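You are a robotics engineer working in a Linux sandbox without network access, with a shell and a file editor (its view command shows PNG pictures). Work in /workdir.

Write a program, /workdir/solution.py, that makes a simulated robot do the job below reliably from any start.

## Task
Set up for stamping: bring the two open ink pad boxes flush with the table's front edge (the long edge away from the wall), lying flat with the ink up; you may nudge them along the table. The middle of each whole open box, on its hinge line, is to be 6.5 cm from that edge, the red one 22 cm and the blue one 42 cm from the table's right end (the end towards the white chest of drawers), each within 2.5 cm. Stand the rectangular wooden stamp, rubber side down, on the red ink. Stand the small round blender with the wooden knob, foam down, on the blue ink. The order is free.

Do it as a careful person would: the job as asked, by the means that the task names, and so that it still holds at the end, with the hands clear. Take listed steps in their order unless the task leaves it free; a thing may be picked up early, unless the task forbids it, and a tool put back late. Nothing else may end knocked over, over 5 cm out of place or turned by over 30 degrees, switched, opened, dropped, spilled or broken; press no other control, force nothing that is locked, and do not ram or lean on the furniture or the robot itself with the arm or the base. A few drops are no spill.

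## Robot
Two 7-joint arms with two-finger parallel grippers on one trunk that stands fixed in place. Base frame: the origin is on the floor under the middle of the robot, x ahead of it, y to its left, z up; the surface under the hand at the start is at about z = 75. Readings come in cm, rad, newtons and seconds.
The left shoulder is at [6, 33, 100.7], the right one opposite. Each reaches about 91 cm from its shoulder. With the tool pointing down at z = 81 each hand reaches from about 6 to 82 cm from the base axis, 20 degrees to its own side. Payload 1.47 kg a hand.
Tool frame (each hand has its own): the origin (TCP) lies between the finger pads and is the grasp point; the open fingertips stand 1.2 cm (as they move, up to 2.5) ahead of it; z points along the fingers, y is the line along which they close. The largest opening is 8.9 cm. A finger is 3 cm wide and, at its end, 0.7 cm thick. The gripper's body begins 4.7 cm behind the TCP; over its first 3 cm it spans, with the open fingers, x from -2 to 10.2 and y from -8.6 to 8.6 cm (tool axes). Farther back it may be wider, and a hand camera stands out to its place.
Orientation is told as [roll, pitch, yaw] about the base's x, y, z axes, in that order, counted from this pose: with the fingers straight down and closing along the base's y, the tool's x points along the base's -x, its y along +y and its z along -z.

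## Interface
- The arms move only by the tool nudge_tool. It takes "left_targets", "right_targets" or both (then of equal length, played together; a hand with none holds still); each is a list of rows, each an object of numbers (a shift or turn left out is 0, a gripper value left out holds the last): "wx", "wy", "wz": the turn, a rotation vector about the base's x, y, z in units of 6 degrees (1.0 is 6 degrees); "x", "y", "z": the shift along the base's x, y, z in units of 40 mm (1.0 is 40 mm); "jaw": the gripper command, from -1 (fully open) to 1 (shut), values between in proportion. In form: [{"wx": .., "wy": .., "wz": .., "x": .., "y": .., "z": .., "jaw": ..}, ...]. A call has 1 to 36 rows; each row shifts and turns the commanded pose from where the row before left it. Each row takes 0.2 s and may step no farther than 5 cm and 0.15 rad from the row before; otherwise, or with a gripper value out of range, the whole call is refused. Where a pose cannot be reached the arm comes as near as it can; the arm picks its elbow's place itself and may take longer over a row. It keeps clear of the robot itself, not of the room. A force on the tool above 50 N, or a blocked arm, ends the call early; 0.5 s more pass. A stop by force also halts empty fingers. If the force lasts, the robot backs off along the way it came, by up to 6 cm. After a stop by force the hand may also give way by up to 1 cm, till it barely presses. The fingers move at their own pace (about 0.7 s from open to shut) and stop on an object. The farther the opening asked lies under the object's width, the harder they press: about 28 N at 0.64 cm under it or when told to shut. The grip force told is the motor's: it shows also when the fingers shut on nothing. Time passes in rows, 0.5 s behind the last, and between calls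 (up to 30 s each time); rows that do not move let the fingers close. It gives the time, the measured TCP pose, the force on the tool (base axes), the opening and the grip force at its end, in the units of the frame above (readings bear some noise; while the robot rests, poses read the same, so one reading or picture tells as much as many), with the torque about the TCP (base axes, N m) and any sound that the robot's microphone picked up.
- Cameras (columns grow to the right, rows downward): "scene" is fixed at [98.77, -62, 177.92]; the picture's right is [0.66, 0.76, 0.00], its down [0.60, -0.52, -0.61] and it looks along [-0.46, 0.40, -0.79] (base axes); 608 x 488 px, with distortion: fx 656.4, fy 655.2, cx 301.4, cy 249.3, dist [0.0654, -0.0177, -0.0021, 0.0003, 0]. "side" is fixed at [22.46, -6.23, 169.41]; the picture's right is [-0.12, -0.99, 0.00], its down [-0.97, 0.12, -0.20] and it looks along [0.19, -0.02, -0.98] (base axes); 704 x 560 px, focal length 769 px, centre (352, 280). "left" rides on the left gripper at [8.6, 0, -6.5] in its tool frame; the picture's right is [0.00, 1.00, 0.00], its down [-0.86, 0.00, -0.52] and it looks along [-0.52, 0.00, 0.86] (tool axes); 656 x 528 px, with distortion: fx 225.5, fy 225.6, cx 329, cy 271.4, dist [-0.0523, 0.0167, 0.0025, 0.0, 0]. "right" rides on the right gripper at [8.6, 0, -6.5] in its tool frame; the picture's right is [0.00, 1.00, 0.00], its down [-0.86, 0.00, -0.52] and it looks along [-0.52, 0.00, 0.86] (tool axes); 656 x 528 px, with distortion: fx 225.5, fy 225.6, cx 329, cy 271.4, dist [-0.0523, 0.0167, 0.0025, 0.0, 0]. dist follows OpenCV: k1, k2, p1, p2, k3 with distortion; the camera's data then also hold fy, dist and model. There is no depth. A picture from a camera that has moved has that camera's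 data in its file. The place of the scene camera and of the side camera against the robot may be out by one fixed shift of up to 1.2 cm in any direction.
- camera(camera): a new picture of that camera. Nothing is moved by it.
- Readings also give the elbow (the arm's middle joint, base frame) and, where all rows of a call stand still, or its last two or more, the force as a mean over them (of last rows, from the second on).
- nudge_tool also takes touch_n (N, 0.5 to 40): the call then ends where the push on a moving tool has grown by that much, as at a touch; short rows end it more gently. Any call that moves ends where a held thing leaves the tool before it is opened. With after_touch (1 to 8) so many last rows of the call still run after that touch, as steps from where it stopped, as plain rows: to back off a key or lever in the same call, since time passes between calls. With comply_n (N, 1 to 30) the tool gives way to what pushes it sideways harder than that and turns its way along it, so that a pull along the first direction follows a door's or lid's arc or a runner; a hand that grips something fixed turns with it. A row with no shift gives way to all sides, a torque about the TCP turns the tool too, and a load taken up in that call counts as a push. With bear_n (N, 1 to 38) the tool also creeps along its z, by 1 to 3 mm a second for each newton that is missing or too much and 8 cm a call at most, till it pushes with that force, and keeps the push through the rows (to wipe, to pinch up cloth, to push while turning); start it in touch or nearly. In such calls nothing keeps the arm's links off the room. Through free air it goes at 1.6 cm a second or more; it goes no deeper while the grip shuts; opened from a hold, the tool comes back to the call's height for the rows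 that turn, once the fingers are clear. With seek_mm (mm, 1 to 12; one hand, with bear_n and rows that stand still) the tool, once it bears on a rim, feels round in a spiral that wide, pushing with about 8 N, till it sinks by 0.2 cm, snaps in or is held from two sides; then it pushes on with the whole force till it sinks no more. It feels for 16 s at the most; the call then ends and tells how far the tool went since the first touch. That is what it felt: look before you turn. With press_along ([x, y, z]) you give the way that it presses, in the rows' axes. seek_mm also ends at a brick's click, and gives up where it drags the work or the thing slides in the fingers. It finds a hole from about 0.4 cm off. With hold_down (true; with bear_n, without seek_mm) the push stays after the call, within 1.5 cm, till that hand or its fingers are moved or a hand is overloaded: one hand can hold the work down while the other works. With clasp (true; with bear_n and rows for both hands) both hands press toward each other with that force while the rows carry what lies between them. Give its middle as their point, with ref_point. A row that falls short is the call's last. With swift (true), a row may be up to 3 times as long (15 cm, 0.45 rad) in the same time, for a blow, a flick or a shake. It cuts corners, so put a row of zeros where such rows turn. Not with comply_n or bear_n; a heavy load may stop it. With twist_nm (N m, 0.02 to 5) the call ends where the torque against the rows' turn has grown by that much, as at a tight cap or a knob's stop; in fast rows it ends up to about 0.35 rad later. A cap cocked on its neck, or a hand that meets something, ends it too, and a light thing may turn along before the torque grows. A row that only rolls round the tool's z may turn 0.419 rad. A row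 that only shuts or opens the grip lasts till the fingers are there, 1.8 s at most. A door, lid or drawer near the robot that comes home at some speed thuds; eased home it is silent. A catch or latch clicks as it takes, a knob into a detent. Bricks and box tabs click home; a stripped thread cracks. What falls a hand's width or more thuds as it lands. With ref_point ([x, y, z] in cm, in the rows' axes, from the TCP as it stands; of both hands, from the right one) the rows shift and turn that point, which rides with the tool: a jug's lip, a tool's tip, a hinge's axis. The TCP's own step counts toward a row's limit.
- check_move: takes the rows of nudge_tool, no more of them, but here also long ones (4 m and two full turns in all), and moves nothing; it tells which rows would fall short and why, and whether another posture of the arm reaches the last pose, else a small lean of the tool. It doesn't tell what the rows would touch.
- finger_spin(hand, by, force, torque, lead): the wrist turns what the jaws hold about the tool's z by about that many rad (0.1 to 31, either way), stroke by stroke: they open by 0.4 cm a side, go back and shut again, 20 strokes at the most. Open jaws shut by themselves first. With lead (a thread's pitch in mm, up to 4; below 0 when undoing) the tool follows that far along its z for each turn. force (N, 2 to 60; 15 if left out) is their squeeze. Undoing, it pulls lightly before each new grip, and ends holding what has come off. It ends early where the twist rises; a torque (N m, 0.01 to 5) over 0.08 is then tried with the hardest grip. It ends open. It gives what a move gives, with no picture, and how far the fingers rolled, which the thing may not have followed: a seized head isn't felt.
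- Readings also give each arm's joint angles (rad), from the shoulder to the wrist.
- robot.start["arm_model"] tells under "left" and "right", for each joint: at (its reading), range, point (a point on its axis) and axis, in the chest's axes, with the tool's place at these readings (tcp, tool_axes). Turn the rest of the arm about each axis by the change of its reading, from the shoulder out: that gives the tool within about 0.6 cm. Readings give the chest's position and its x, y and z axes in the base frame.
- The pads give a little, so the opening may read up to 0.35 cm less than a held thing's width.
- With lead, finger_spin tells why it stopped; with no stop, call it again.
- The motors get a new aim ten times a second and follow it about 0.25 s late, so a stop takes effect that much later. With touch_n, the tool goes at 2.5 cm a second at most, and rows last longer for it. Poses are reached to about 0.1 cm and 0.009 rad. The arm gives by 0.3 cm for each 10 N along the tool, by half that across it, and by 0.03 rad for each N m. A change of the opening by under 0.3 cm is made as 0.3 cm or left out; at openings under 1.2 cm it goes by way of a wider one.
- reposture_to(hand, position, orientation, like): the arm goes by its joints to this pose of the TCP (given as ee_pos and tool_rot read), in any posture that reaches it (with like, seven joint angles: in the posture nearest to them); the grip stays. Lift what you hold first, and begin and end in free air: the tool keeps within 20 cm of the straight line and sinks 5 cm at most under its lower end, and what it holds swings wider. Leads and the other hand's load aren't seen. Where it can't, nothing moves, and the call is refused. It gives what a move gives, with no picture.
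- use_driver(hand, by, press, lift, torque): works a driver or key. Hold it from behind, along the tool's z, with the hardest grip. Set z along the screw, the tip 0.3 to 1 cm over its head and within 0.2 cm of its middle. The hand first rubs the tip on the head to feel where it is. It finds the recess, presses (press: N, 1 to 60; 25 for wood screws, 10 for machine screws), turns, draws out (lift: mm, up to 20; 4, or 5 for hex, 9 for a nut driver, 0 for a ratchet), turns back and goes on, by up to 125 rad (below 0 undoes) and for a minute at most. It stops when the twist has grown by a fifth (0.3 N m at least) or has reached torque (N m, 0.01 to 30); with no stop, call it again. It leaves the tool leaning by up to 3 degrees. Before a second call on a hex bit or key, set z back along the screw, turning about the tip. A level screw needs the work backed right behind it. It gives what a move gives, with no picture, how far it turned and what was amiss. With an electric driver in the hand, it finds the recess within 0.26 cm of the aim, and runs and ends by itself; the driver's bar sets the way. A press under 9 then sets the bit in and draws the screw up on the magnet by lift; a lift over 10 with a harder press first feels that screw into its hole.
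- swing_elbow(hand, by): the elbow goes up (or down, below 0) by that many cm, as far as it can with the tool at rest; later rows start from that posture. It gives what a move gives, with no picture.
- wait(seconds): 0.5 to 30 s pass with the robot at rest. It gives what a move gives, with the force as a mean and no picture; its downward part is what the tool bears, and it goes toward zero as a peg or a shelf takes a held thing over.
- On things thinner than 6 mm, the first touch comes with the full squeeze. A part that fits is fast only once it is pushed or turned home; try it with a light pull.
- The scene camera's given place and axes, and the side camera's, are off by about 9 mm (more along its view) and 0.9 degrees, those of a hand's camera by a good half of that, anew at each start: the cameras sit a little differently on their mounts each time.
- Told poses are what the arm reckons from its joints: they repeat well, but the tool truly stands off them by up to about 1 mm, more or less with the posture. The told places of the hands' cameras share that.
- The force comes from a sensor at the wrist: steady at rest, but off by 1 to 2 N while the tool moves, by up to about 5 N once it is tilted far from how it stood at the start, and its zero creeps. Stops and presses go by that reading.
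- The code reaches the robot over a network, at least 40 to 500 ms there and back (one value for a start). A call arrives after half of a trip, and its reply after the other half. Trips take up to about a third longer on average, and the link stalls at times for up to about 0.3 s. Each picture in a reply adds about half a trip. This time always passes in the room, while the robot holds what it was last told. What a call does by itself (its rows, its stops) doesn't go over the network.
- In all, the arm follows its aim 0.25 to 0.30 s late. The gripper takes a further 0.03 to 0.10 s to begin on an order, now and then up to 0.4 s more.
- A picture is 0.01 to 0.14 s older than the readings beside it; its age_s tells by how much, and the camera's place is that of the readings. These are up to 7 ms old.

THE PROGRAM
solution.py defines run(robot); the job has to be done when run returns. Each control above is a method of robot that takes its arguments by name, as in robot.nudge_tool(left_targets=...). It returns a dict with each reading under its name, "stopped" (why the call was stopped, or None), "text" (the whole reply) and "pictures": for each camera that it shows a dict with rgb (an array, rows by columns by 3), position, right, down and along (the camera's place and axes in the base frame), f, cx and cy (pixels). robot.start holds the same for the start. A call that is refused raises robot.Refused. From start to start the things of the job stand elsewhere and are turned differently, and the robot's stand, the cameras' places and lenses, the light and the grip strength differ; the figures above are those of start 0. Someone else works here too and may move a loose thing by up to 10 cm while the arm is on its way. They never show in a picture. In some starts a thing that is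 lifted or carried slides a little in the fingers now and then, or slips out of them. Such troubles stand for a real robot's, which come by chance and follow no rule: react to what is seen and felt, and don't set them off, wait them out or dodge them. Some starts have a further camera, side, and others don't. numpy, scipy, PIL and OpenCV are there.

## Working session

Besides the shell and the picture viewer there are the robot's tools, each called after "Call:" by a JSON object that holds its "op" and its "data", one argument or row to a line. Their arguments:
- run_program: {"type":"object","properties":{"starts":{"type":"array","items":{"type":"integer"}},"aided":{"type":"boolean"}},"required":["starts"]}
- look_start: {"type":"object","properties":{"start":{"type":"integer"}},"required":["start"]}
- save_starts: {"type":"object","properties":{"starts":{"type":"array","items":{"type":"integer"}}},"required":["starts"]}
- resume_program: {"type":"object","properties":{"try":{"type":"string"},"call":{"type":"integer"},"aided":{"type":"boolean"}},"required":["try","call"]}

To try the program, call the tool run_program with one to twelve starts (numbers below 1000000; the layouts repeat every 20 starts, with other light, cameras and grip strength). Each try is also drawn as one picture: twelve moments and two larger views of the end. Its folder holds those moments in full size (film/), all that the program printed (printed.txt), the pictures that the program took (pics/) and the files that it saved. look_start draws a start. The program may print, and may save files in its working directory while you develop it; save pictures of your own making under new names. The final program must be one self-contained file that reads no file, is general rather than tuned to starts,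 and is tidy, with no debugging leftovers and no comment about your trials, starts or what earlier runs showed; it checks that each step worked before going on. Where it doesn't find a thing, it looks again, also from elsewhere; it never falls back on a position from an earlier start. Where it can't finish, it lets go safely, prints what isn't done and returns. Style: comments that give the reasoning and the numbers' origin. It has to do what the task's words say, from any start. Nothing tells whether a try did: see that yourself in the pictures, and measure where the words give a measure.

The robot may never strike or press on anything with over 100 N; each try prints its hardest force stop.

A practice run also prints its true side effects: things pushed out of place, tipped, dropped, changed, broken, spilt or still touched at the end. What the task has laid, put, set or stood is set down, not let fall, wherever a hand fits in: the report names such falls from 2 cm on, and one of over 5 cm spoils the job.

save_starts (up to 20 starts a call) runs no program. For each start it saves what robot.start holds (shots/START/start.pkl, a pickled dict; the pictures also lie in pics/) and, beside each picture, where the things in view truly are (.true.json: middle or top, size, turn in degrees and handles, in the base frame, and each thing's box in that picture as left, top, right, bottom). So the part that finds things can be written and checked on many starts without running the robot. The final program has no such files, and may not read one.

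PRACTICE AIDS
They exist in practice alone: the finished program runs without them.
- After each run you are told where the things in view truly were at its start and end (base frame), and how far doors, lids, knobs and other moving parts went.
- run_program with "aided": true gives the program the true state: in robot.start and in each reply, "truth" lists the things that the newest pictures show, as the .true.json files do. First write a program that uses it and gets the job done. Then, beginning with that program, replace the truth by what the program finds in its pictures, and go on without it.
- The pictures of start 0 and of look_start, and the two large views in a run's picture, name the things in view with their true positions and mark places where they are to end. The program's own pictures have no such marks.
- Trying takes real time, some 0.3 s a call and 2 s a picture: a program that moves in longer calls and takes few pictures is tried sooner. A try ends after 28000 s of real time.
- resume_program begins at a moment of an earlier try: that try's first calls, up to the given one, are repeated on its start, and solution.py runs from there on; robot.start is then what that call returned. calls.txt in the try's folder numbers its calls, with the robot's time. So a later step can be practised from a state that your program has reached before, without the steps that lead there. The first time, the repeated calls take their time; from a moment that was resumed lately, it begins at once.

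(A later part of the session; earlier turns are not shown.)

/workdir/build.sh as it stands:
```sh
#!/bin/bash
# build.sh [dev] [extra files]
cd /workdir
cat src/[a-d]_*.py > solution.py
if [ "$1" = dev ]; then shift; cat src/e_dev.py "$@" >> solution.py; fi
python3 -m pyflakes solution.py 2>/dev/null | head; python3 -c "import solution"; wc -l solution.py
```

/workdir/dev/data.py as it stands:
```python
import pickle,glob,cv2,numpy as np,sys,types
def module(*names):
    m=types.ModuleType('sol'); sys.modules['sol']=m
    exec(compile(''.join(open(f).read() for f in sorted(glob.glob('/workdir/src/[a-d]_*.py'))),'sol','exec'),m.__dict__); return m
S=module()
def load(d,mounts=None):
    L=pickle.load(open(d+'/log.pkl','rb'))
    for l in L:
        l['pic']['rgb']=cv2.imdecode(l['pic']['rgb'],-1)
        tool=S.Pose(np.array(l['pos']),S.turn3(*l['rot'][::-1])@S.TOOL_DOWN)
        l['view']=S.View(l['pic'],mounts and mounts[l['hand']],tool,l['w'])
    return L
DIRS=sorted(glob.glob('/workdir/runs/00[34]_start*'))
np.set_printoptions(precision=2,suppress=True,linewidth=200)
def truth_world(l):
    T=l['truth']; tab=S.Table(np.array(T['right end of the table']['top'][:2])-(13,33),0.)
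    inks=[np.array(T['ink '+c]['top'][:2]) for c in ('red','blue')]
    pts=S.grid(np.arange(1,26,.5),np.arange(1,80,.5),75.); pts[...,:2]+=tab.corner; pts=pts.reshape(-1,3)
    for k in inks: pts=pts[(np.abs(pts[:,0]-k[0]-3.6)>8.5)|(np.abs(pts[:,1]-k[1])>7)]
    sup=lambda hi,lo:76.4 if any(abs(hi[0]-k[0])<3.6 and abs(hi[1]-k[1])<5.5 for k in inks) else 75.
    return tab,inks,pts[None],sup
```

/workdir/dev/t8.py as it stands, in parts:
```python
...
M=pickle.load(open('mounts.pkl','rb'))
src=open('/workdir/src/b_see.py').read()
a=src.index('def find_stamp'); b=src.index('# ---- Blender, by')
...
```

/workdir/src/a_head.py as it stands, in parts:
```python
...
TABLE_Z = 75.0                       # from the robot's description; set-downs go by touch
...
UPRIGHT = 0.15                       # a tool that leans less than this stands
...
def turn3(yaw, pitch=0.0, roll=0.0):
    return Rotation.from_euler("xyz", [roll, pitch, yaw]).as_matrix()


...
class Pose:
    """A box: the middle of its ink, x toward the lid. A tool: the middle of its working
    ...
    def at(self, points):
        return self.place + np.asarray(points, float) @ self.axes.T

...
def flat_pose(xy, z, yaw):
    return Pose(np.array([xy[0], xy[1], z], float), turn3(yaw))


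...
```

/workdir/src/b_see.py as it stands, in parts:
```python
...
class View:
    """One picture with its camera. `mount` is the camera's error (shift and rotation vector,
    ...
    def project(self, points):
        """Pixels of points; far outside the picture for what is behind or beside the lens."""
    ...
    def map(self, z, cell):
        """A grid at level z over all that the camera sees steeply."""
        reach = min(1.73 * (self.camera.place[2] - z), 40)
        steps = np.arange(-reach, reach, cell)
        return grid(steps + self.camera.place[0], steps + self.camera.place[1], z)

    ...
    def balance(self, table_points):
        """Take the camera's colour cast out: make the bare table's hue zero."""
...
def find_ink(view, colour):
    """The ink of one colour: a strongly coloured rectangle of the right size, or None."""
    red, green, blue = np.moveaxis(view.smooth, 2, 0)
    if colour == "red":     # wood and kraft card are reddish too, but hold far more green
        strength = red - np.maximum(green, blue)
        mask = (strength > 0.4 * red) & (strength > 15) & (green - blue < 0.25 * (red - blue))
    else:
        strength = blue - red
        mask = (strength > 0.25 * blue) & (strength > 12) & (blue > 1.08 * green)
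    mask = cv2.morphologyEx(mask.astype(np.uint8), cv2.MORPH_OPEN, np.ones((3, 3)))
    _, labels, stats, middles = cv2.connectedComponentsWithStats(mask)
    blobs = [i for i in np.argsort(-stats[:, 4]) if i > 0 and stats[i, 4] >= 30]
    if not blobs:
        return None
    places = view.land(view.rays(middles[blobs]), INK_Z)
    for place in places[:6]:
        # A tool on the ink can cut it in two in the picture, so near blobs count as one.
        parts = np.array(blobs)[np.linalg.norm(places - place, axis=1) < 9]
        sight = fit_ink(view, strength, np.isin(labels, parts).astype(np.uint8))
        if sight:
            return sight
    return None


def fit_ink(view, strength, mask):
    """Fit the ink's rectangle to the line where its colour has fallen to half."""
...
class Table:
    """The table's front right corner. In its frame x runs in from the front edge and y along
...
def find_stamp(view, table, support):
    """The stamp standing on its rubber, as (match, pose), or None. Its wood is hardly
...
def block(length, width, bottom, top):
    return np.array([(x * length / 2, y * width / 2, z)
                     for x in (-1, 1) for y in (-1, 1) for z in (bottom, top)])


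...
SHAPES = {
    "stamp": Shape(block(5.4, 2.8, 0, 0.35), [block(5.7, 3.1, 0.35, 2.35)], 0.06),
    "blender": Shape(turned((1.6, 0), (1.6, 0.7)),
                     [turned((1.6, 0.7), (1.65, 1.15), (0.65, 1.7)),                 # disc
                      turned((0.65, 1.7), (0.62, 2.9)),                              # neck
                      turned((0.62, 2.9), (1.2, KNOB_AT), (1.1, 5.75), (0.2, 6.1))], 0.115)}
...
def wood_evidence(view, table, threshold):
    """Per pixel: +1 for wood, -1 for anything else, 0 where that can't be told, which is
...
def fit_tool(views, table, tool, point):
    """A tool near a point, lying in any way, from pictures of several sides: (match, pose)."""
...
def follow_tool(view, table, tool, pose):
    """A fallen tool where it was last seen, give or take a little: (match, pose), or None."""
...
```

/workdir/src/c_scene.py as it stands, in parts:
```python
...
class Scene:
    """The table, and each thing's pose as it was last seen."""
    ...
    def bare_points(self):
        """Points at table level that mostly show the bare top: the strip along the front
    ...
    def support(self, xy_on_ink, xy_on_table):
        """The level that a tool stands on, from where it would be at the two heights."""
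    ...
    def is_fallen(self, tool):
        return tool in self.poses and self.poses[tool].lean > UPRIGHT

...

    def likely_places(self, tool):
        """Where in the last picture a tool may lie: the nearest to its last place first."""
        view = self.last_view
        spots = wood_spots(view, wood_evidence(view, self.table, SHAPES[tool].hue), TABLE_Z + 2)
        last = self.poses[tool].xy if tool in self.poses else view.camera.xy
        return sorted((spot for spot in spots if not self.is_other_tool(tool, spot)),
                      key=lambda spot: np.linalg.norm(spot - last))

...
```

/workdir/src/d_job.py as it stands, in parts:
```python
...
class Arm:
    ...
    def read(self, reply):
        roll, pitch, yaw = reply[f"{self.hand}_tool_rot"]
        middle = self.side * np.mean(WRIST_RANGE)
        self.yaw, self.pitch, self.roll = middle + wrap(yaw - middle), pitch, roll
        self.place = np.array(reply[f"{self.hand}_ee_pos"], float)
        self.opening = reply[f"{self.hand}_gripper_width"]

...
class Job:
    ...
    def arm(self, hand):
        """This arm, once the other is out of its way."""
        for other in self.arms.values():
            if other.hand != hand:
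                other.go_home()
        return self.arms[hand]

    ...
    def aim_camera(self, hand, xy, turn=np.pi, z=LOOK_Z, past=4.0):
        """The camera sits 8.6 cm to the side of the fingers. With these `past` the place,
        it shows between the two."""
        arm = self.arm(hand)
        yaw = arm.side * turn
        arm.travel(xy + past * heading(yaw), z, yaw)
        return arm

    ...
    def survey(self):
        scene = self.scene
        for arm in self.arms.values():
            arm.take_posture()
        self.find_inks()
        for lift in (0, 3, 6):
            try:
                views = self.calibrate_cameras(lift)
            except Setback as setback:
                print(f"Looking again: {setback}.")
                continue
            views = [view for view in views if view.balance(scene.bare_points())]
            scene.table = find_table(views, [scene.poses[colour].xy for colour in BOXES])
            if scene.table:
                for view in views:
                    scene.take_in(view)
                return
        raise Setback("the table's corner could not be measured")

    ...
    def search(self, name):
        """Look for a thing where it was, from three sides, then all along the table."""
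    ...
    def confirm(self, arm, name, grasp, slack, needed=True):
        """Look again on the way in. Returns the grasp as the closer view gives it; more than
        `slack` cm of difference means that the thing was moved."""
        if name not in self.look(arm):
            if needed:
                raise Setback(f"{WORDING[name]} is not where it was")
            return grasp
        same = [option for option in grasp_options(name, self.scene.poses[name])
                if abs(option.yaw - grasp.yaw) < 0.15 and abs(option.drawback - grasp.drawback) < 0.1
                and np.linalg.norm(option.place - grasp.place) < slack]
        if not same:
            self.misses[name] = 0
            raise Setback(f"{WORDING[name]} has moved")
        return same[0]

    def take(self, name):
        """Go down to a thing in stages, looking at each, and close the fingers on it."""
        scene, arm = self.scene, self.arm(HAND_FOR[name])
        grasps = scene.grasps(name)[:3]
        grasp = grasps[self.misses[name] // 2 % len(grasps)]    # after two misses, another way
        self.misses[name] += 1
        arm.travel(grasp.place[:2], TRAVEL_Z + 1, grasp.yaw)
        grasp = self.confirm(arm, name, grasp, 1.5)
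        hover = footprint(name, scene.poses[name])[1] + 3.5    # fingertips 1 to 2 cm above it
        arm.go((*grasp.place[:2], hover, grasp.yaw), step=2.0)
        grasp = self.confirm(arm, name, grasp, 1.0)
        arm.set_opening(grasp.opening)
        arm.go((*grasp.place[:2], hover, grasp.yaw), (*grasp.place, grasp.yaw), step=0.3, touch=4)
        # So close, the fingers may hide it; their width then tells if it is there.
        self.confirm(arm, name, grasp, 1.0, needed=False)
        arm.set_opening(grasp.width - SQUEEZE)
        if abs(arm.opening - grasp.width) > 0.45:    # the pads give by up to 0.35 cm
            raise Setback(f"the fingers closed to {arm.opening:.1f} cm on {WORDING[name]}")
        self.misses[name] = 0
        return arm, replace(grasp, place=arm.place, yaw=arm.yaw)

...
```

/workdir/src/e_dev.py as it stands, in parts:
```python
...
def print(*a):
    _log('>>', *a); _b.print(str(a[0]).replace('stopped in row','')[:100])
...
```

```bash
cd /workdir && for s in 25 26 27 28; do echo == $s; grep -A400 'TIP blender' runs/011_start$s/dbg.txt | grep -v 'posture\| -> \[' | sed -E 's/(blue|red)\[[^]]*\]\/-?[0-9]+ ?//g' | cut -c1-130 | grep -v 'view [0-9]* z[0-9]* *doubt [a-z ]*$' | head -$([ $s = 26 ] && echo 62 || echo 26); done
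```

```text
== 25
>> TIP blender drop rim [48.0, 13.9, 76.4] 96
STEP ('search', 'blender')
  examine blender [47.92 14.61] True (array([47.98, 13.88, 76.38]), 99)
STEP ('search', 'stamp')
  view 28 z94 blender[47.77 11.02 76.86]/167/lean99 doubt stamp
  examine stamp [ 44.03 -15.75] True (array([ 44.98, -15.8 ,  78.18]), 87)
STEP ('put_aside', 'stamp')
>> Trying again: the stamp is not where it was.
STEP ('search', 'stamp')
  view 33 z94 blender[47.84 11.02 76.86]/167/lean99 doubt stamp
  examine stamp [ 44.18 -15.93] False False
  view 38 z94 blender[47.71 10.87 76.86]/165/lean99 doubt stamp
  view 40 z94 blender[47.98 10.8  76.86]/170/lean99 doubt stamp
  view 41 z94 blender[48.01 10.87 76.86]/169/lean99 doubt stamp
  view 42 z94 blender[48.05 10.8  76.86]/170/lean99 doubt stamp
>> Looking from elsewhere: the right hand can't reach [70. 18. 88.].
  view 43 z94 blender[48.13 10.8  76.86]/170/lean99 doubt stamp red
  examine stamp [ 44.06 -19.62] True (array([ 45.02, -15.8 ,  78.18]), 85)
STEP ('search', 'red')
  view 47 z94 blender[47.89 10.95 76.86]/168/lean99 stamp[ 46.19 -15.9   78.08]/-87/lean85 
STEP ('put_aside', 'stamp')
>> Trying again: the stamp is not where it was.
STEP ('search', 'stamp')
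  view 49 z94 blender[47.84 11.02 76.86]/167/lean99 doubt stamp
  examine stamp [ 44.26 -15.69] False False
  view 54 z94 blender[47.8  10.8  76.86]/166/lean99 doubt stamp
== 26
>> TIP blender drop back [52.0, -7.7, 76.6] 102
STEP ('search', 'blender')
  examine blender [51.79 -8.46] True (array([51.96, -7.67, 76.72]), 105)
STEP ('search', 'stamp')
  view 29 z94 blender[53.56 -5.23 77.53]/-12/lean105 doubt stamp
  examine stamp [ 46.09 -26.96] True (array([ 48.17, -31.12,  76.61]), 178)
STEP ('put_aside', 'stamp')
  view 33 z91 stamp[ 48.14 -31.09  77.78]/-154/lean178 
  view 34 z81 stamp[ 48.14 -31.09  77.78]/-154/lean178 
  view 35 z78 stamp[ 48.14 -31.24  77.78]/-156/lean178 
  grip 5.00 -> 5.8 [ 48.66 -32.06  78.14] -4.27
  stop right [ 51.79 -35.1   78.7 ] 5.8 stopped in row 10 (right hand): the force on the tool changed by as much as
  stop right [ 51.78 -35.1   78.7 ] 5.8 stopped in row 4 (right hand): the force on the tool changed by as much as 
STEP ('search', 'stamp')
  view 37 z94 blender[53.56 -5.23 77.53]/-12/lean105 doubt stamp
  examine stamp [ 53.02 -35.2 ] True (array([ 52.68, -35.09,  76.83]), 82)
STEP ('put_aside', 'stamp')
  view 41 z91 blender[53.59 -5.33 77.53]/-13/lean105 stamp[ 51.37 -35.05  76.66]/88/lean82 
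  view 42 z82 stamp[ 51.59 -35.12  76.66]/88/lean82 
  view 43 z78 stamp[ 51.38 -34.96  76.66]/84/lean82 
  grip 5.00 -> 5.8 [ 53.8  -35.19  78.31] -3.18
  stop right [ 53.2  -36.43  78.35] 5.8 stopped in row 17 (right hand): the force on the tool changed by as much as
STEP ('search', 'stamp')
  view 45 z94 blender[53.56 -5.31 77.53]/-12/lean105 doubt stamp
  examine stamp [ 53.81 -35.4 ] False False
  view 50 z94 blender[53.52 -5.3  77.53]/-15/lean105 doubt stamp
  examine stamp [69.11 -5.77] False False
  view 54 z94 blender[53.56 -5.31 77.53]/-12/lean105 doubt stamp
  view 55 z94 blender[53.56 -5.31 77.53]/-12/lean105 doubt stamp
  view 56 z94 blender[53.7  -5.4  77.53]/-16/lean105 doubt stamp
  view 57 z94 blender[53.59 -5.26 77.53]/-13/lean105 doubt stamp
>> Looking from elsewhere: the right hand can't reach [70. 12. 88.].
  view 58 z94 blender[53.44 -5.06 77.53]/-12/lean105 doubt stamp
>> Looking from elsewhere: the left hand can't reach [ 54. -34.  88.].
  view 59 z94 blender[53.59 -5.23 77.53]/-15/lean105 doubt stamp
  view 60 z94 blender[53.44 -5.21 77.53]/-12/lean105 doubt stamp
  view 61 z94 blender[53.48 -5.28 77.53]/-14/lean105 doubt stamp
  examine stamp [70.34 14.88] False False
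>> Trying again: the stamp is nowhere to be seen.
STEP ('search', 'stamp')
  view 65 z94 blender[53.56 -5.31 77.53]/-12/lean105 doubt stamp
  examine stamp [ 53.81 -35.15] False False
  view 69 z94 blender[53.56 -5.31 77.53]/-12/lean105 doubt stamp
  view 70 z94 blender[53.7  -5.33 77.53]/-16/lean105 doubt stamp
  view 71 z94 blender[53.67 -5.3  77.53]/-15/lean105 doubt stamp
>> Looking from elsewhere: the right hand can't reach [70. 12. 88.].
  view 72 z94 blender[53.44 -5.14 77.53]/-12/lean105 doubt stamp
  view 73 z94 blender[53.56 -5.21 77.53]/-14/lean105 doubt stamp
  examine stamp [70.31 23.35] False False
  view 77 z94 blender[53.44 -5.14 77.53]/-12/lean105 doubt stamp
  view 78 z94 blender[53.48 -5.28 77.53]/-14/lean105 doubt stamp
  examine stamp [70.34 14.8 ] False False
>> Trying again: the stamp is nowhere to be seen.
STEP ('put_aside', 'blender')
  view 82 z91 blender[53.48 -5.23 77.53]/-12/lean105 doubt stamp
  view 83 z83 blender[53.52 -5.26 77.53]/-13/lean105 doubt stamp
  stop left [51.04 -9.4  78.31] 3.68 stopped in row 17 (left hand): the force on the tool changed by as much as 
>> Trying again: the left hand stopped in row 17 (left hand): the force on the tool changed by as much as was asked.
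STEP ('search', 'blender')
  examine blender [51.66 -8.27] True (array([51.89, -7.65, 76.66]), 106)
STEP ('put_aside', 'blender')
  view 88 z91 blender[53.38 -5.12 77.48]/-27/lean106 doubt stamp
== 27
>> TIP blender drop rim [41.3, 16.1, 76.4] 96
STEP ('search', 'blender')
  examine blender [41.88 16.75] True (array([41.26, 16.13, 76.27]), 101)
STEP ('search', 'stamp')
  examine stamp [ 42.83 -22.24] True (array([ 42.66, -22.58,  77.34]), 27)
STEP ('put_aside', 'stamp')
  view 34 z91 stamp[ 42.57 -21.97  76.29]/-110/lean27 
  view 35 z83 stamp[ 42.5  -22.12  76.29]/-111/lean27 
  view 36 z79 stamp[ 42.58 -22.12  76.29]/-111/lean27 
  grip 2.40 -> 3.19 [ 42.49 -22.69  79.19] -1.86
  stop right [ 46.29 -30.27  79.02] 3.19 stopped in row 18 (right hand): the force on the tool changed by as much as
STEP ('search', 'stamp')
  examine stamp [ 46.06 -29.73] False False
  view 45 z94 blender[40.03 13.49 76.84]/167/lean101 doubt stamp
  view 46 z94 blender[40.03 13.41 76.84]/167/lean101 doubt stamp
  view 47 z94 blender[40.04 13.38 76.84]/168/lean101 doubt stamp
>> Looking from elsewhere: the right hand can't reach [65. 19. 88.].
  view 48 z94 blender[40.18 13.26 76.84]/167/lean101 doubt stamp
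>> Looking from elsewhere: the left hand can't reach [ 45. -29.  88.].
  view 49 z94 blender[40.19 13.31 76.84]/168/lean101 doubt stamp
  view 50 z94 blender[40.1  13.45 76.84]/165/lean101 doubt stamp
  view 51 z94 blender[40.07 13.43 76.84]/166/lean101 doubt stamp
  examine stamp [64.69 36.69] False False
>> Trying again: the stamp is nowhere to be seen.
STEP ('search', 'stamp')
  examine stamp [ 46.24 -29.68] True (array([ 45.76, -29.69,  76.17]), 0)
== 28
>> TIP blender drop back [61.7, -0.9, 76.4] 96
STEP ('search', 'blender')
  examine blender [62.57 -1.03] True (array([61.67, -0.86, 76.44]), 98)
STEP ('search', 'stamp')
  examine stamp [ 45.08 -28.07] True (array([ 46.21, -28.13,  77.73]), 97)
STEP ('search', 'red')
  view 36 z94 stamp[ 47.3  -27.71  77.87]/-66/lean97 doubt red
  view 37 z94 stamp[ 47.3  -27.63  77.87]/-66/lean97 doubt red
  view 38 z94 stamp[ 47.31 -27.65  77.87]/-67/lean97 doubt red
  view 39 z94 stamp[ 47.29 -27.62  77.87]/-66/lean97 doubt red
  view 40 z94 blender[58.59 -1.13 76.88]/99/lean98 doubt stamp red
  view 41 z94 blender[58.51 -0.94 76.88]/99/lean98 stamp[ 47.31 -27.67  77.87]/-68/lean97 doubt red
  view 42 z94 blender[58.58 -1.   76.88]/97/lean98 doubt red
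  view 43 z94 blender[58.58 -0.91 76.88]/95/lean98 stamp[ 47.32 -27.68  77.87]/-69/lean97 doubt red
  view 44 z94 blender[58.66 -0.83 76.88]/95/lean98 doubt red
  view 45 z94 blender[58.51 -0.86 76.88]/94/lean98 doubt red
  view 46 z94 blender[58.66 -0.74 76.88]/93/lean98 
STEP ('put_aside', 'stamp')
  view 47 z91 stamp[ 47.31 -27.67  77.87]/-68/lean97 doubt red
  view 48 z84 stamp[ 47.24 -27.67  77.87]/-68/lean97 doubt red
  grip 5.00 -> 6.4 [ 46.14 -28.14  79.41] -2.76
>> Trying again: the fingers closed to 6.4 cm on the stamp.
STEP ('search', 'stamp')
  examine stamp [ 44.94 -27.68] True (array([ 46.18, -28.02,  77.67]), 96)
STEP ('search', 'red')
  view 54 z94 stamp[ 47.26 -27.58  77.8 ]/114/lean96 doubt red
```

```bash
cd /workdir && ls runs/011_start26/pics | head -8; ls runs/011_start26/pics | wc -l; cat runs/011_start26/pics/$(ls runs/011_start26/pics | grep json | sed -n 20p) | head -c 900; grep '^table' runs/011_start2[5-8]/dbg.txt
```

```text
000_left.json
000_left.png
000_right.json
000_right.png
000_scene.json
000_scene.png
000_side.json
000_side.png
268
{"position": [57.62, -10.91, 84.12], "right": [-1.0, 0.0021, 0.0015], "down": [0.0026, 0.8561, 0.5168], "along": [-0.0002, 0.5168, -0.8561], "f": 225.5, "cx": 329.0, "cy": 271.4, "fy": 225.6, "dist": [-0.0523, 0.0167, 0.0025, 0.0, 0], "model": "radial", "age_s": 0.035}runs/011_start25/dbg.txt:table [ 41.94 -38.16] 0.0
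runs/011_start26/dbg.txt:table [ 41.79 -43.25] 0.0
runs/011_start27/dbg.txt:table [ 36.82 -37.91] -0.25
runs/011_start28/dbg.txt:table [ 41.82 -42.96] 0.0
```

```bash
cd /workdir && cat > dev/rl.py <<'E'
from data import *
import json,re
def loadrun(d):
    d='/workdir/runs/'+d
    V=pickle.load(open(d+'/views.pkl','rb')); P=[]
    for f in sorted(glob.glob(d+'/pics/*.json')):
        if f.endswith('true.json') or '/000_' in f: continue
        P.append((f,json.load(open(f))))
    out={}; i=0
    for v in V:
        tool=S.Pose(np.array(v['place']),S.turn3(*v['angles'])@S.TOOL_DOWN); cam=tool.at((8.6,0,-6.5))
        while np.linalg.norm(np.array(P[i][1]['position'])-cam)>1.5: i+=1
        f,j=P[i]; i+=1
        out[v['n']]=(f,j,v,tool)
    txt=open(d+'/dbg.txt').read()
    m=re.search(r'^table \[(.*)\] (\S+)',txt,re.M); table=S.Table(np.array(m[1].split(),float),np.radians(float(m[2])))
    mounts={v['hand']:v['mount'] for v in V}
    def get(n):
        f,j,v,tool=out[n]; j=dict(j,rgb=cv2.imread(f[:-5]+'.png')[...,::-1].copy())
        view=S.View(j,mounts[v['hand']],tool,v['w']); sc=S.Scene(); sc.table=table
        for c in S.BOXES:
            ms=[(int(a),b,y) for a,b,y in re.findall(r'view (\d+) .*?'+c+r'\[([^]]*)\]/(-?\d+)',txt)]
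            k=max([q for q in ms if q[0]<=n] or ms[:1]); sc.poses[c]=S.flat_pose(np.array(k[1].split(),float),S.INK_Z,np.radians(float(k[2])))
        view.balance(sc.bare_points()); view.n=n
        return view,sc
    return get
def crop(view,pt,imgs,r=45,z=3):
    x,y=view.project(np.array([pt],float))[0]
    M=np.array([[z,0,z*(r-x)],[0,z,z*(r-y)]])
    return [cv2.warpAffine(i,M,(2*r*z,2*r*z)) for i in imgs]
E
cat > dev/t11.py <<'E'
from rl import *
rows=[]
for d,n0,xy in (('011_start25',34,(44.2,-15.9)),('011_start26',46,(53.8,-35.4)),('011_start27',41,(46.06,-29.7)),('011_start28',33,(45.1,-28.1))):
    get=loadrun(d); vs=[get(n) for n in range(n0,n0+3)]; sc=vs[0][1]; vs=[v for v,_ in vs]
    m,p=S.fit_tool(vs,sc.table,'stamp',np.append(xy,77)); sh=S.SHAPES['stamp']
    print(d,m,p.at(sh.middle),np.degrees(p.lean),[v.tool.place for v in vs][0],[ (r and (round(r[0],2),r[1].place)) for r in [S.find_stamp(v,sc.table,sc.support) for v in vs]])
    row=[]
    for v in vs:
        ev=S.wood_evidence(v,sc.table,sh.hue); e=cv2.cvtColor(((ev+1)*127).astype(np.uint8),cv2.COLOR_GRAY2BGR)
        px=v.project(p.at(sh.wood[0])); cv2.polylines(e,[cv2.convexHull(px.astype(np.int32))],True,(0,0,255),1)
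        row+=crop(v,p.at(sh.middle),[v.rgb[...,::-1].copy(),e],r=55,z=2)
    rows.append(np.hstack(row))
cv2.imwrite('/workdir/v/e.png',np.vstack(rows))
E
cd dev && python3 t11.py
```

```text
011_start25 0.8057276010513306 [ 44.99 -15.79  78.12] 87.94117540493897 [ 44.21 -14.    88.04] [None, None, None]
011_start26 0.7546266317367554 [ 53.8  -36.41  76.27] 9.88308171339384 [ 53.82 -33.35  87.97] [(0.91, array([ 53.78, -36.63,  75.  ])), (0.93, array([ 53.64, -36.49,  75.  ])), (0.9, array([ 53.82, -36.4 ,  75.  ]))]
011_start27 0.9006506204605103 [ 46.   -29.59  76.33] 56.63169921792056 [ 46.1  -31.77  88.08] [(0.92, array([ 45.81, -29.61,  75.  ])), (0.93, array([ 45.78, -29.75,  75.  ])), (0.92, array([ 45.76, -29.69,  75.  ]))]
011_start28 0.9872695803642273 [ 46.17 -28.1   77.73] 94.901001472199 [ 45.13 -25.97  88.05] [None, None, None]
```

View /workdir/v/e.png

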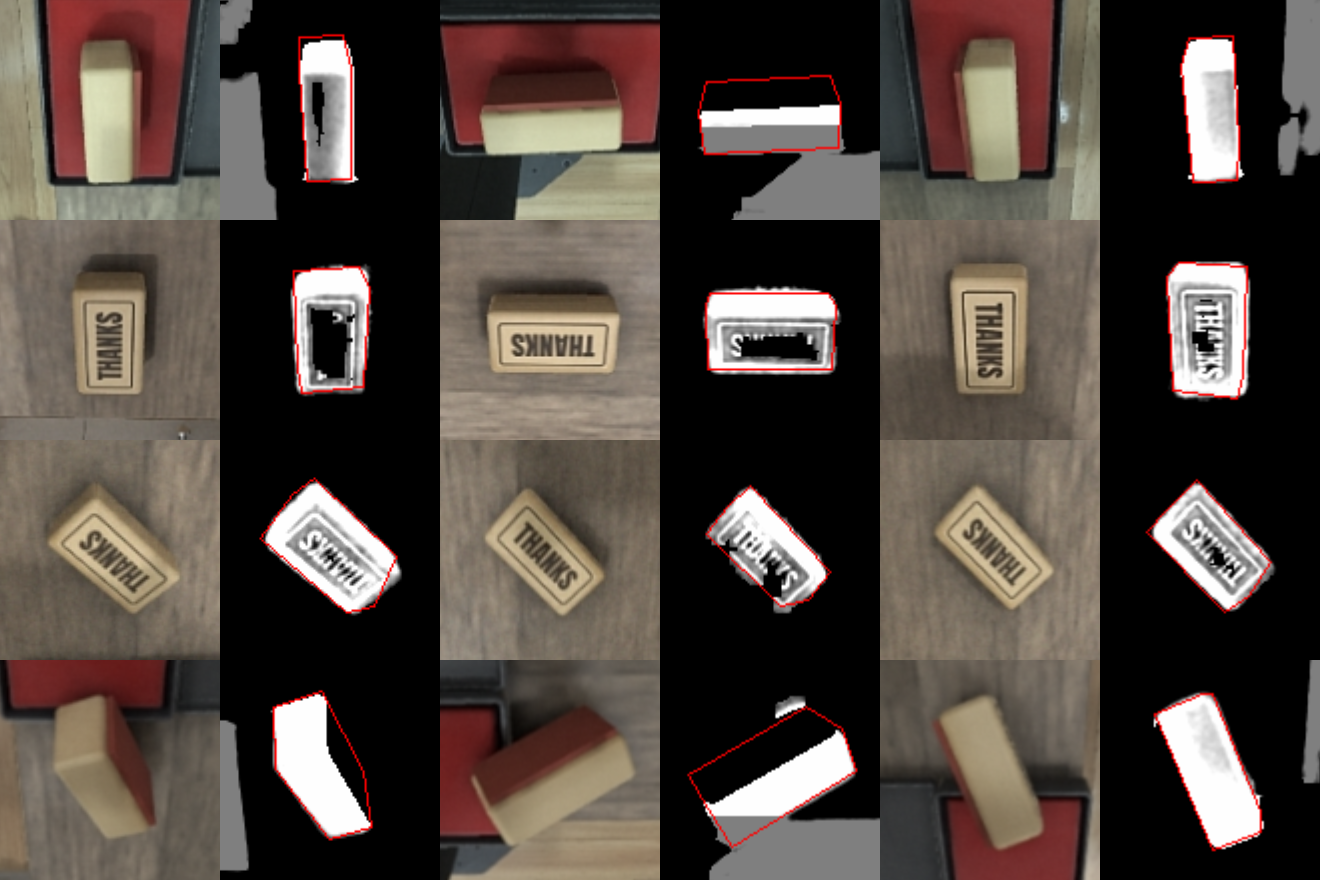

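```bash
cd /workdir/dev && cat t10.py | head -30; cat > t12.py <<'E'
from rl import *
sh=S.SHAPES['stamp']
C=[]
for d,n0,xy in (('011_start25',34,(44.2,-15.9)),('011_start26',46,(53.8,-35.4)),('011_start27',41,(46.06,-29.7)),('011_start28',33,(45.1,-28.1)),('011_start26',30,(46.1,-27)),('011_start26',38,(53,-35.2)),('011_start27',31,(42.8,-22.2)),('011_start26',51,(69.1,-5.8)),('011_start26',62,(70.3,14.9)),('011_start26',26,(51.8,-8.5))):
    get=loadrun(d); vs=[get(n) for n in range(n0,n0+3)]; sc=vs[0][1]; vs=[v for v,_ in vs]; o=[]
    for hue in (.06,.045,.035):
        sh.hue=hue
        m,p=S.fit_tool(vs,sc.table,'stamp',np.append(xy,77)); f=[S.follow_tool(v,sc.table,'stamp',p) for v in vs]
        o.append('%.2f %s %3.0f f%d'%(m,p.at(sh.middle).round(1),np.degrees(p.lean),sum(map(bool,f))))
    print(d[-2:],*o,sep=' | ')
E
python3 t12.py
```

```text
from tip import *
import time
for tag,tool,sc,vs,t in cases():
    c=np.array(t['centre']); sh=S.SHAPES[tool]; v=vs[2] if tag=='start48' else vs[0]
    sp=S.wood_spots(v,S.wood_evidence(v,sc.table,sh.hue),77.)
    d=np.linalg.norm(sp-c[:2],axis=1); t0=time.time()
    q,p=S.fit_tool(vs[1:],sc.table,tool,np.append(sp[d.argmin()],77.)); dt=time.time()-t0
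    other='stamp' if tool=='blender' else 'blender'
    q2,_=S.fit_tool(vs[1:],sc.table,other,np.append(sp[d.argmin()],77.))
    fo=[S.follow_tool(v,sc.table,tool,p) for v in vs]
    up=[(r[0],np.linalg.norm(r[1].xy-c[:2])) for v in vs for f in(S.find_stamp,S.find_blender) for r in [f(v,sc.table,sc.support)] if r and np.linalg.norm(r[1].xy-c[:2])<5]
    print(tag,tool,len(sp),'d%.1f'%d.min(),'q %.2f other %.2f'%(q,q2),p.at(sh.middle)-c,'lean %.0f/%d'%(np.degrees(p.lean),t['tilt']),'%.1fs'%dt,np.array([f[0] if f else 0 for f in fo]),np.array(up).ravel())
25 | 0.81 [ 45.  -15.8  78.1]  88 f2 | 0.96 [ 45.  -15.8  78.1]  88 f2 | 0.97 [ 45.  -15.8  78.2]  88 f2
26 | 0.75 [ 53.8 -36.4  76.3]  10 f1 | 0.92 [ 53.8 -36.4  76.3]  12 f3 | 0.93 [ 53.8 -36.4  76.4]  13 f3
27 | 0.90 [ 46.  -29.6  76.3]  57 f3 | 0.97 [ 45.9 -29.6  76.5]  50 f3 | 0.98 [ 45.9 -29.6  76.5]  47 f3
28 | 0.99 [ 46.2 -28.1  77.7]  95 f3 | 0.99 [ 46.2 -28.1  77.7]  95 f3 | 0.99 [ 46.2 -28.1  77.7]  95 f3
26 | 0.95 [ 48.2 -31.2  76.6] 177 f3 | 0.96 [ 48.2 -31.2  76.7] 175 f3 | 0.97 [ 48.2 -31.2  76.6] 176 f3
26 | 0.98 [ 52.7 -35.1  76.7]  82 f3 | 0.98 [ 52.7 -35.1  76.8]  80 f3 | 0.97 [ 52.7 -35.1  76.9]  80 f3
27 | 0.98 [ 42.6 -22.6  77.3]  27 f2 | 0.98 [ 42.7 -22.6  77.3]  24 f3 | 0.98 [ 42.6 -22.6  77.4]  27 f3
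26 | 0.00 [73.1 -5.4 76.1]  19 f0 | 0.00 [73.  -5.4 76.3]  20 f0 | 0.00 [73.1 -5.4 76.3]  22 f0
26 | 0.63 [71.3 11.7 73.9] 128 f0 | 0.76 [70.4 15.1 73.7]  93 f3 | 0.78 [70.4 15.  73.8]  90 f3
26 | 0.75 [50.9 -7.9 75. ] 111 f1 | 0.75 [50.9 -7.9 75. ] 109 f1 | 0.75 [50.9 -7.9 75. ] 109 f1
```

```bash
cd /workdir && python3 - <<'E'
def sub(f,a,b,n=1):
    s=open(f).read(); assert s.count(a)>=1,(f,a); assert n is None or s.count(a)==n,(f,a,s.count(a)); open(f,'w').write(s.replace(a,b))
d='src/d_job.py'; c='src/c_scene.py'; b='src/b_see.py'
sub(b,"[block(5.7, 3.1, 0.35, 2.35)], 0.06)","[block(5.7, 3.1, 0.35, 2.35)], 0.045)")
sub(b,'''    for place in places[:6]:
        # A tool on the ink can cut it in two in the picture, so near blobs count as one.
        parts = np.array(blobs)[np.linalg.norm(places - place, axis=1) < 9]
        sight = fit_ink(view, strength, np.isin(labels, parts).astype(np.uint8))
        if sight:
            return sight
''','''    for blob, place in zip(blobs[:6], places):
        # A tool on the ink can cut it in two in the picture, so near blobs count as one.
        # Failing that the blob is tried alone: a fallen stamp shows its red rubber.
        near = np.array(blobs)[np.linalg.norm(places - place, axis=1) < 9]
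        for parts in (near, blob):
            sight = fit_ink(view, strength, np.isin(labels, parts).astype(np.uint8))
            if sight:
                return sight
''')
sub(d,'''        scene = self.scene
        views = [self.aim_camera(hand, xy, turn * np.pi, z=88, past=-2).view() for turn in (0.5, 1, 1.5)]
        views = [view for view in views if view.balance(scene.bare_points())]
        if len(views) < 2:
            return False
        match, pose = fit_tool(views, scene.table, tool, np.append(xy, TABLE_Z + 2))
        if match < 0.86:    # the right tool gives about 0.95, the other up to 0.8
            return False
        if pose.lean < UPRIGHT:
            pose = flat_pose(pose.xy, scene.support(pose.xy, pose.xy), pose.yaw)
        scene.poses[tool] = pose
        scene.doubted.discard(tool)
        scene.upset.discard(tool)
        return True
''','''        scene = self.scene
        views = [self.aim_camera(hand, xy, turn * np.pi, z=88, past=-2).view() for turn in (0.5, 1, 1.5)]
        pose = scene.identify(views, tool, xy)
        if pose:
            scene.poses[tool] = pose
            scene.doubted.discard(tool)
            scene.upset.discard(tool)
        return bool(pose)
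''')
sub(c,'''    def likely_places(self, tool):''','''    def identify(self, views, tool, xy):
        """The pose of a tool near a place, from pictures of several sides, or None."""
        views = [view for view in views if view.balance(self.bare_points())]
        if len(views) < 2:
            return None
        if tool == "stamp":    # its outline is much the same standing and leaning; its print is not
            sights = [find_stamp(view, self.table, self.support) for view in views]
            if all(sights) and np.ptp([pose.xy for _, pose in sights], axis=0).max() < 0.7:
                return sights[0][1]
        match, pose = fit_tool(views, self.table, tool, np.append(xy, TABLE_Z + 2))
        if match < 0.86:    # the right tool gives about 0.95, the other up to 0.8
            return None
        if pose.lean < UPRIGHT:
            return flat_pose(pose.xy, self.support(pose.xy, pose.xy), pose.yaw)
        return pose

    def likely_places(self, tool):''')
sub(d,'''        if abs(arm.opening - grasp.width) > 0.45:    # the pads give by up to 0.35 cm
''','''        # The pads give by up to 0.35 cm; a tool that lies askew is held by its corners.
        if not -0.45 < arm.opening - grasp.width < (1.2 if scene.is_fallen(name) else 0.45):
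''')
sub(d,'''            if needed:
                raise''','''            if needed and not self.scene.is_fallen(name):    # that takes several pictures
                raise''')
E
cd dev && python3 t10.py && sed -i 's/for hue in (.06,.045,.035):/for hue in (.045,):/; s/^    print(d\[-2:\]/    p=sc.identify([get(n)[0] for n in range(n0,n0+3)],"stamp",np.array(xy)); o.append(str(p and (p.at(sh.middle),round(np.degrees(p.lean)))))\n    print(d[-2:]/' t12.py && python3 t12.py
```

```text
start42 stamp 2 d1.2 q 0.99 other 0.66 [0.03 0.1  0.03] lean 83/84 0.9s [0.99 0.99 0.99 0.99] []
start43 stamp 1 d0.1 q 0.99 other 0.79 [0.25 0.11 0.2 ] lean 56/56 1.0s [1.   0.93 0.99 1.  ] [0.84 1.34 0.86 0.73]
start43 blender 1 d0.8 q 0.98 other 0.64 [-0.    0.05 -0.02] lean 99/96 1.1s [0.98 0.99 0.99 0.99] []
start45 stamp 2 d1.5 q 0.98 other 0.52 [ 0.   -0.05  0.25] lean 85/89 0.9s [0.99 0.99 0.98 0.98] []
start45 blender 2 d1.1 q 0.98 other 0.58 [-0.01  0.01  0.12] lean 117/115 1.0s [0.95 0.98 0.91 0.98] []
start46 stamp 1 d5.4 q 0.99 other 0.74 [0.18 0.   0.18] lean 89/90 1.2s [0.99 0.98 0.98 0.98] [0.84 1.67]
start46 blender 2 d1.2 q 0.97 other 0.66 [ 0.09 -0.01  0.11] lean 85/82 1.0s [0.96 0.97 0.97 0.97] []
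start48 stamp 2 d0.9 q 0.98 other 0.77 [0.05 0.08 0.21] lean 54/56 0.9s [0.97 0.98 0.98 0.99] []
start48 blender 1 d0.7 q 0.96 other 0.73 [ 0.01 -0.03  0.04] lean 100/96 1.1s [0.98 0.98 0.98 0.99] []
start49 stamp 1 d0.4 q 0.94 other 0.64 [-0.   -0.08  0.04] lean 25/24 1.0s [1.   0.99 0.94 0.93] [0.81 0.61 0.75 1.07 0.82 0.2 ]
start49 blender 1 d0.7 q 0.98 other 0.78 [0.1  0.07 0.15] lean 98/96 1.0s [0.97 0.97 0.97 0.98] [0.86 1.23]
start52 stamp 2 d0.9 q 0.96 other 0.41 [0.04 0.09 0.12] lean 87/90 0.9s [0.98 0.99 0.96 0.97] []
start52 blender 3 d1.2 q 0.97 other 0.56 [0.06 0.07 0.01] lean 118/115 0.9s [0.94 0.98 0.91 0.97] []
start53 blender 2 d0.6 q 0.98 other 0.63 [0.05 0.03 0.09] lean 100/96 1.1s [0.98 0.99 0.98 0.98] []
25 | 0.96 [ 45.  -15.8  78.1]  88 f2 | (array([ 44.99, -15.84,  78.12]), 88)
26 | 0.92 [ 53.8 -36.4  76.3]  12 f3 | (array([ 53.78, -36.63,  76.17]), 0)
27 | 0.97 [ 45.9 -29.6  76.5]  50 f3 | (array([ 45.81, -29.61,  76.17]), 0)
28 | 0.99 [ 46.2 -28.1  77.7]  95 f3 | (array([ 46.17, -28.1 ,  77.73]), 95)
26 | 0.96 [ 48.2 -31.2  76.7] 175 f3 | (array([ 48.18, -31.16,  76.66]), 175)
26 | 0.98 [ 52.7 -35.1  76.8]  80 f3 | (array([ 52.66, -35.09,  76.77]), 80)
27 | 0.98 [ 42.7 -22.6  77.3]  24 f3 | (array([ 42.69, -22.59,  77.34]), 24)
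26 | 0.00 [73.  -5.4 76.3]  20 f0 | None
26 | 0.76 [70.4 15.1 73.7]  93 f3 | None
26 | 0.75 [50.9 -7.9 75. ] 109 f1 | None
```

```bash
cd /workdir && ./build.sh dev
```

```text
1578 solution.py
```

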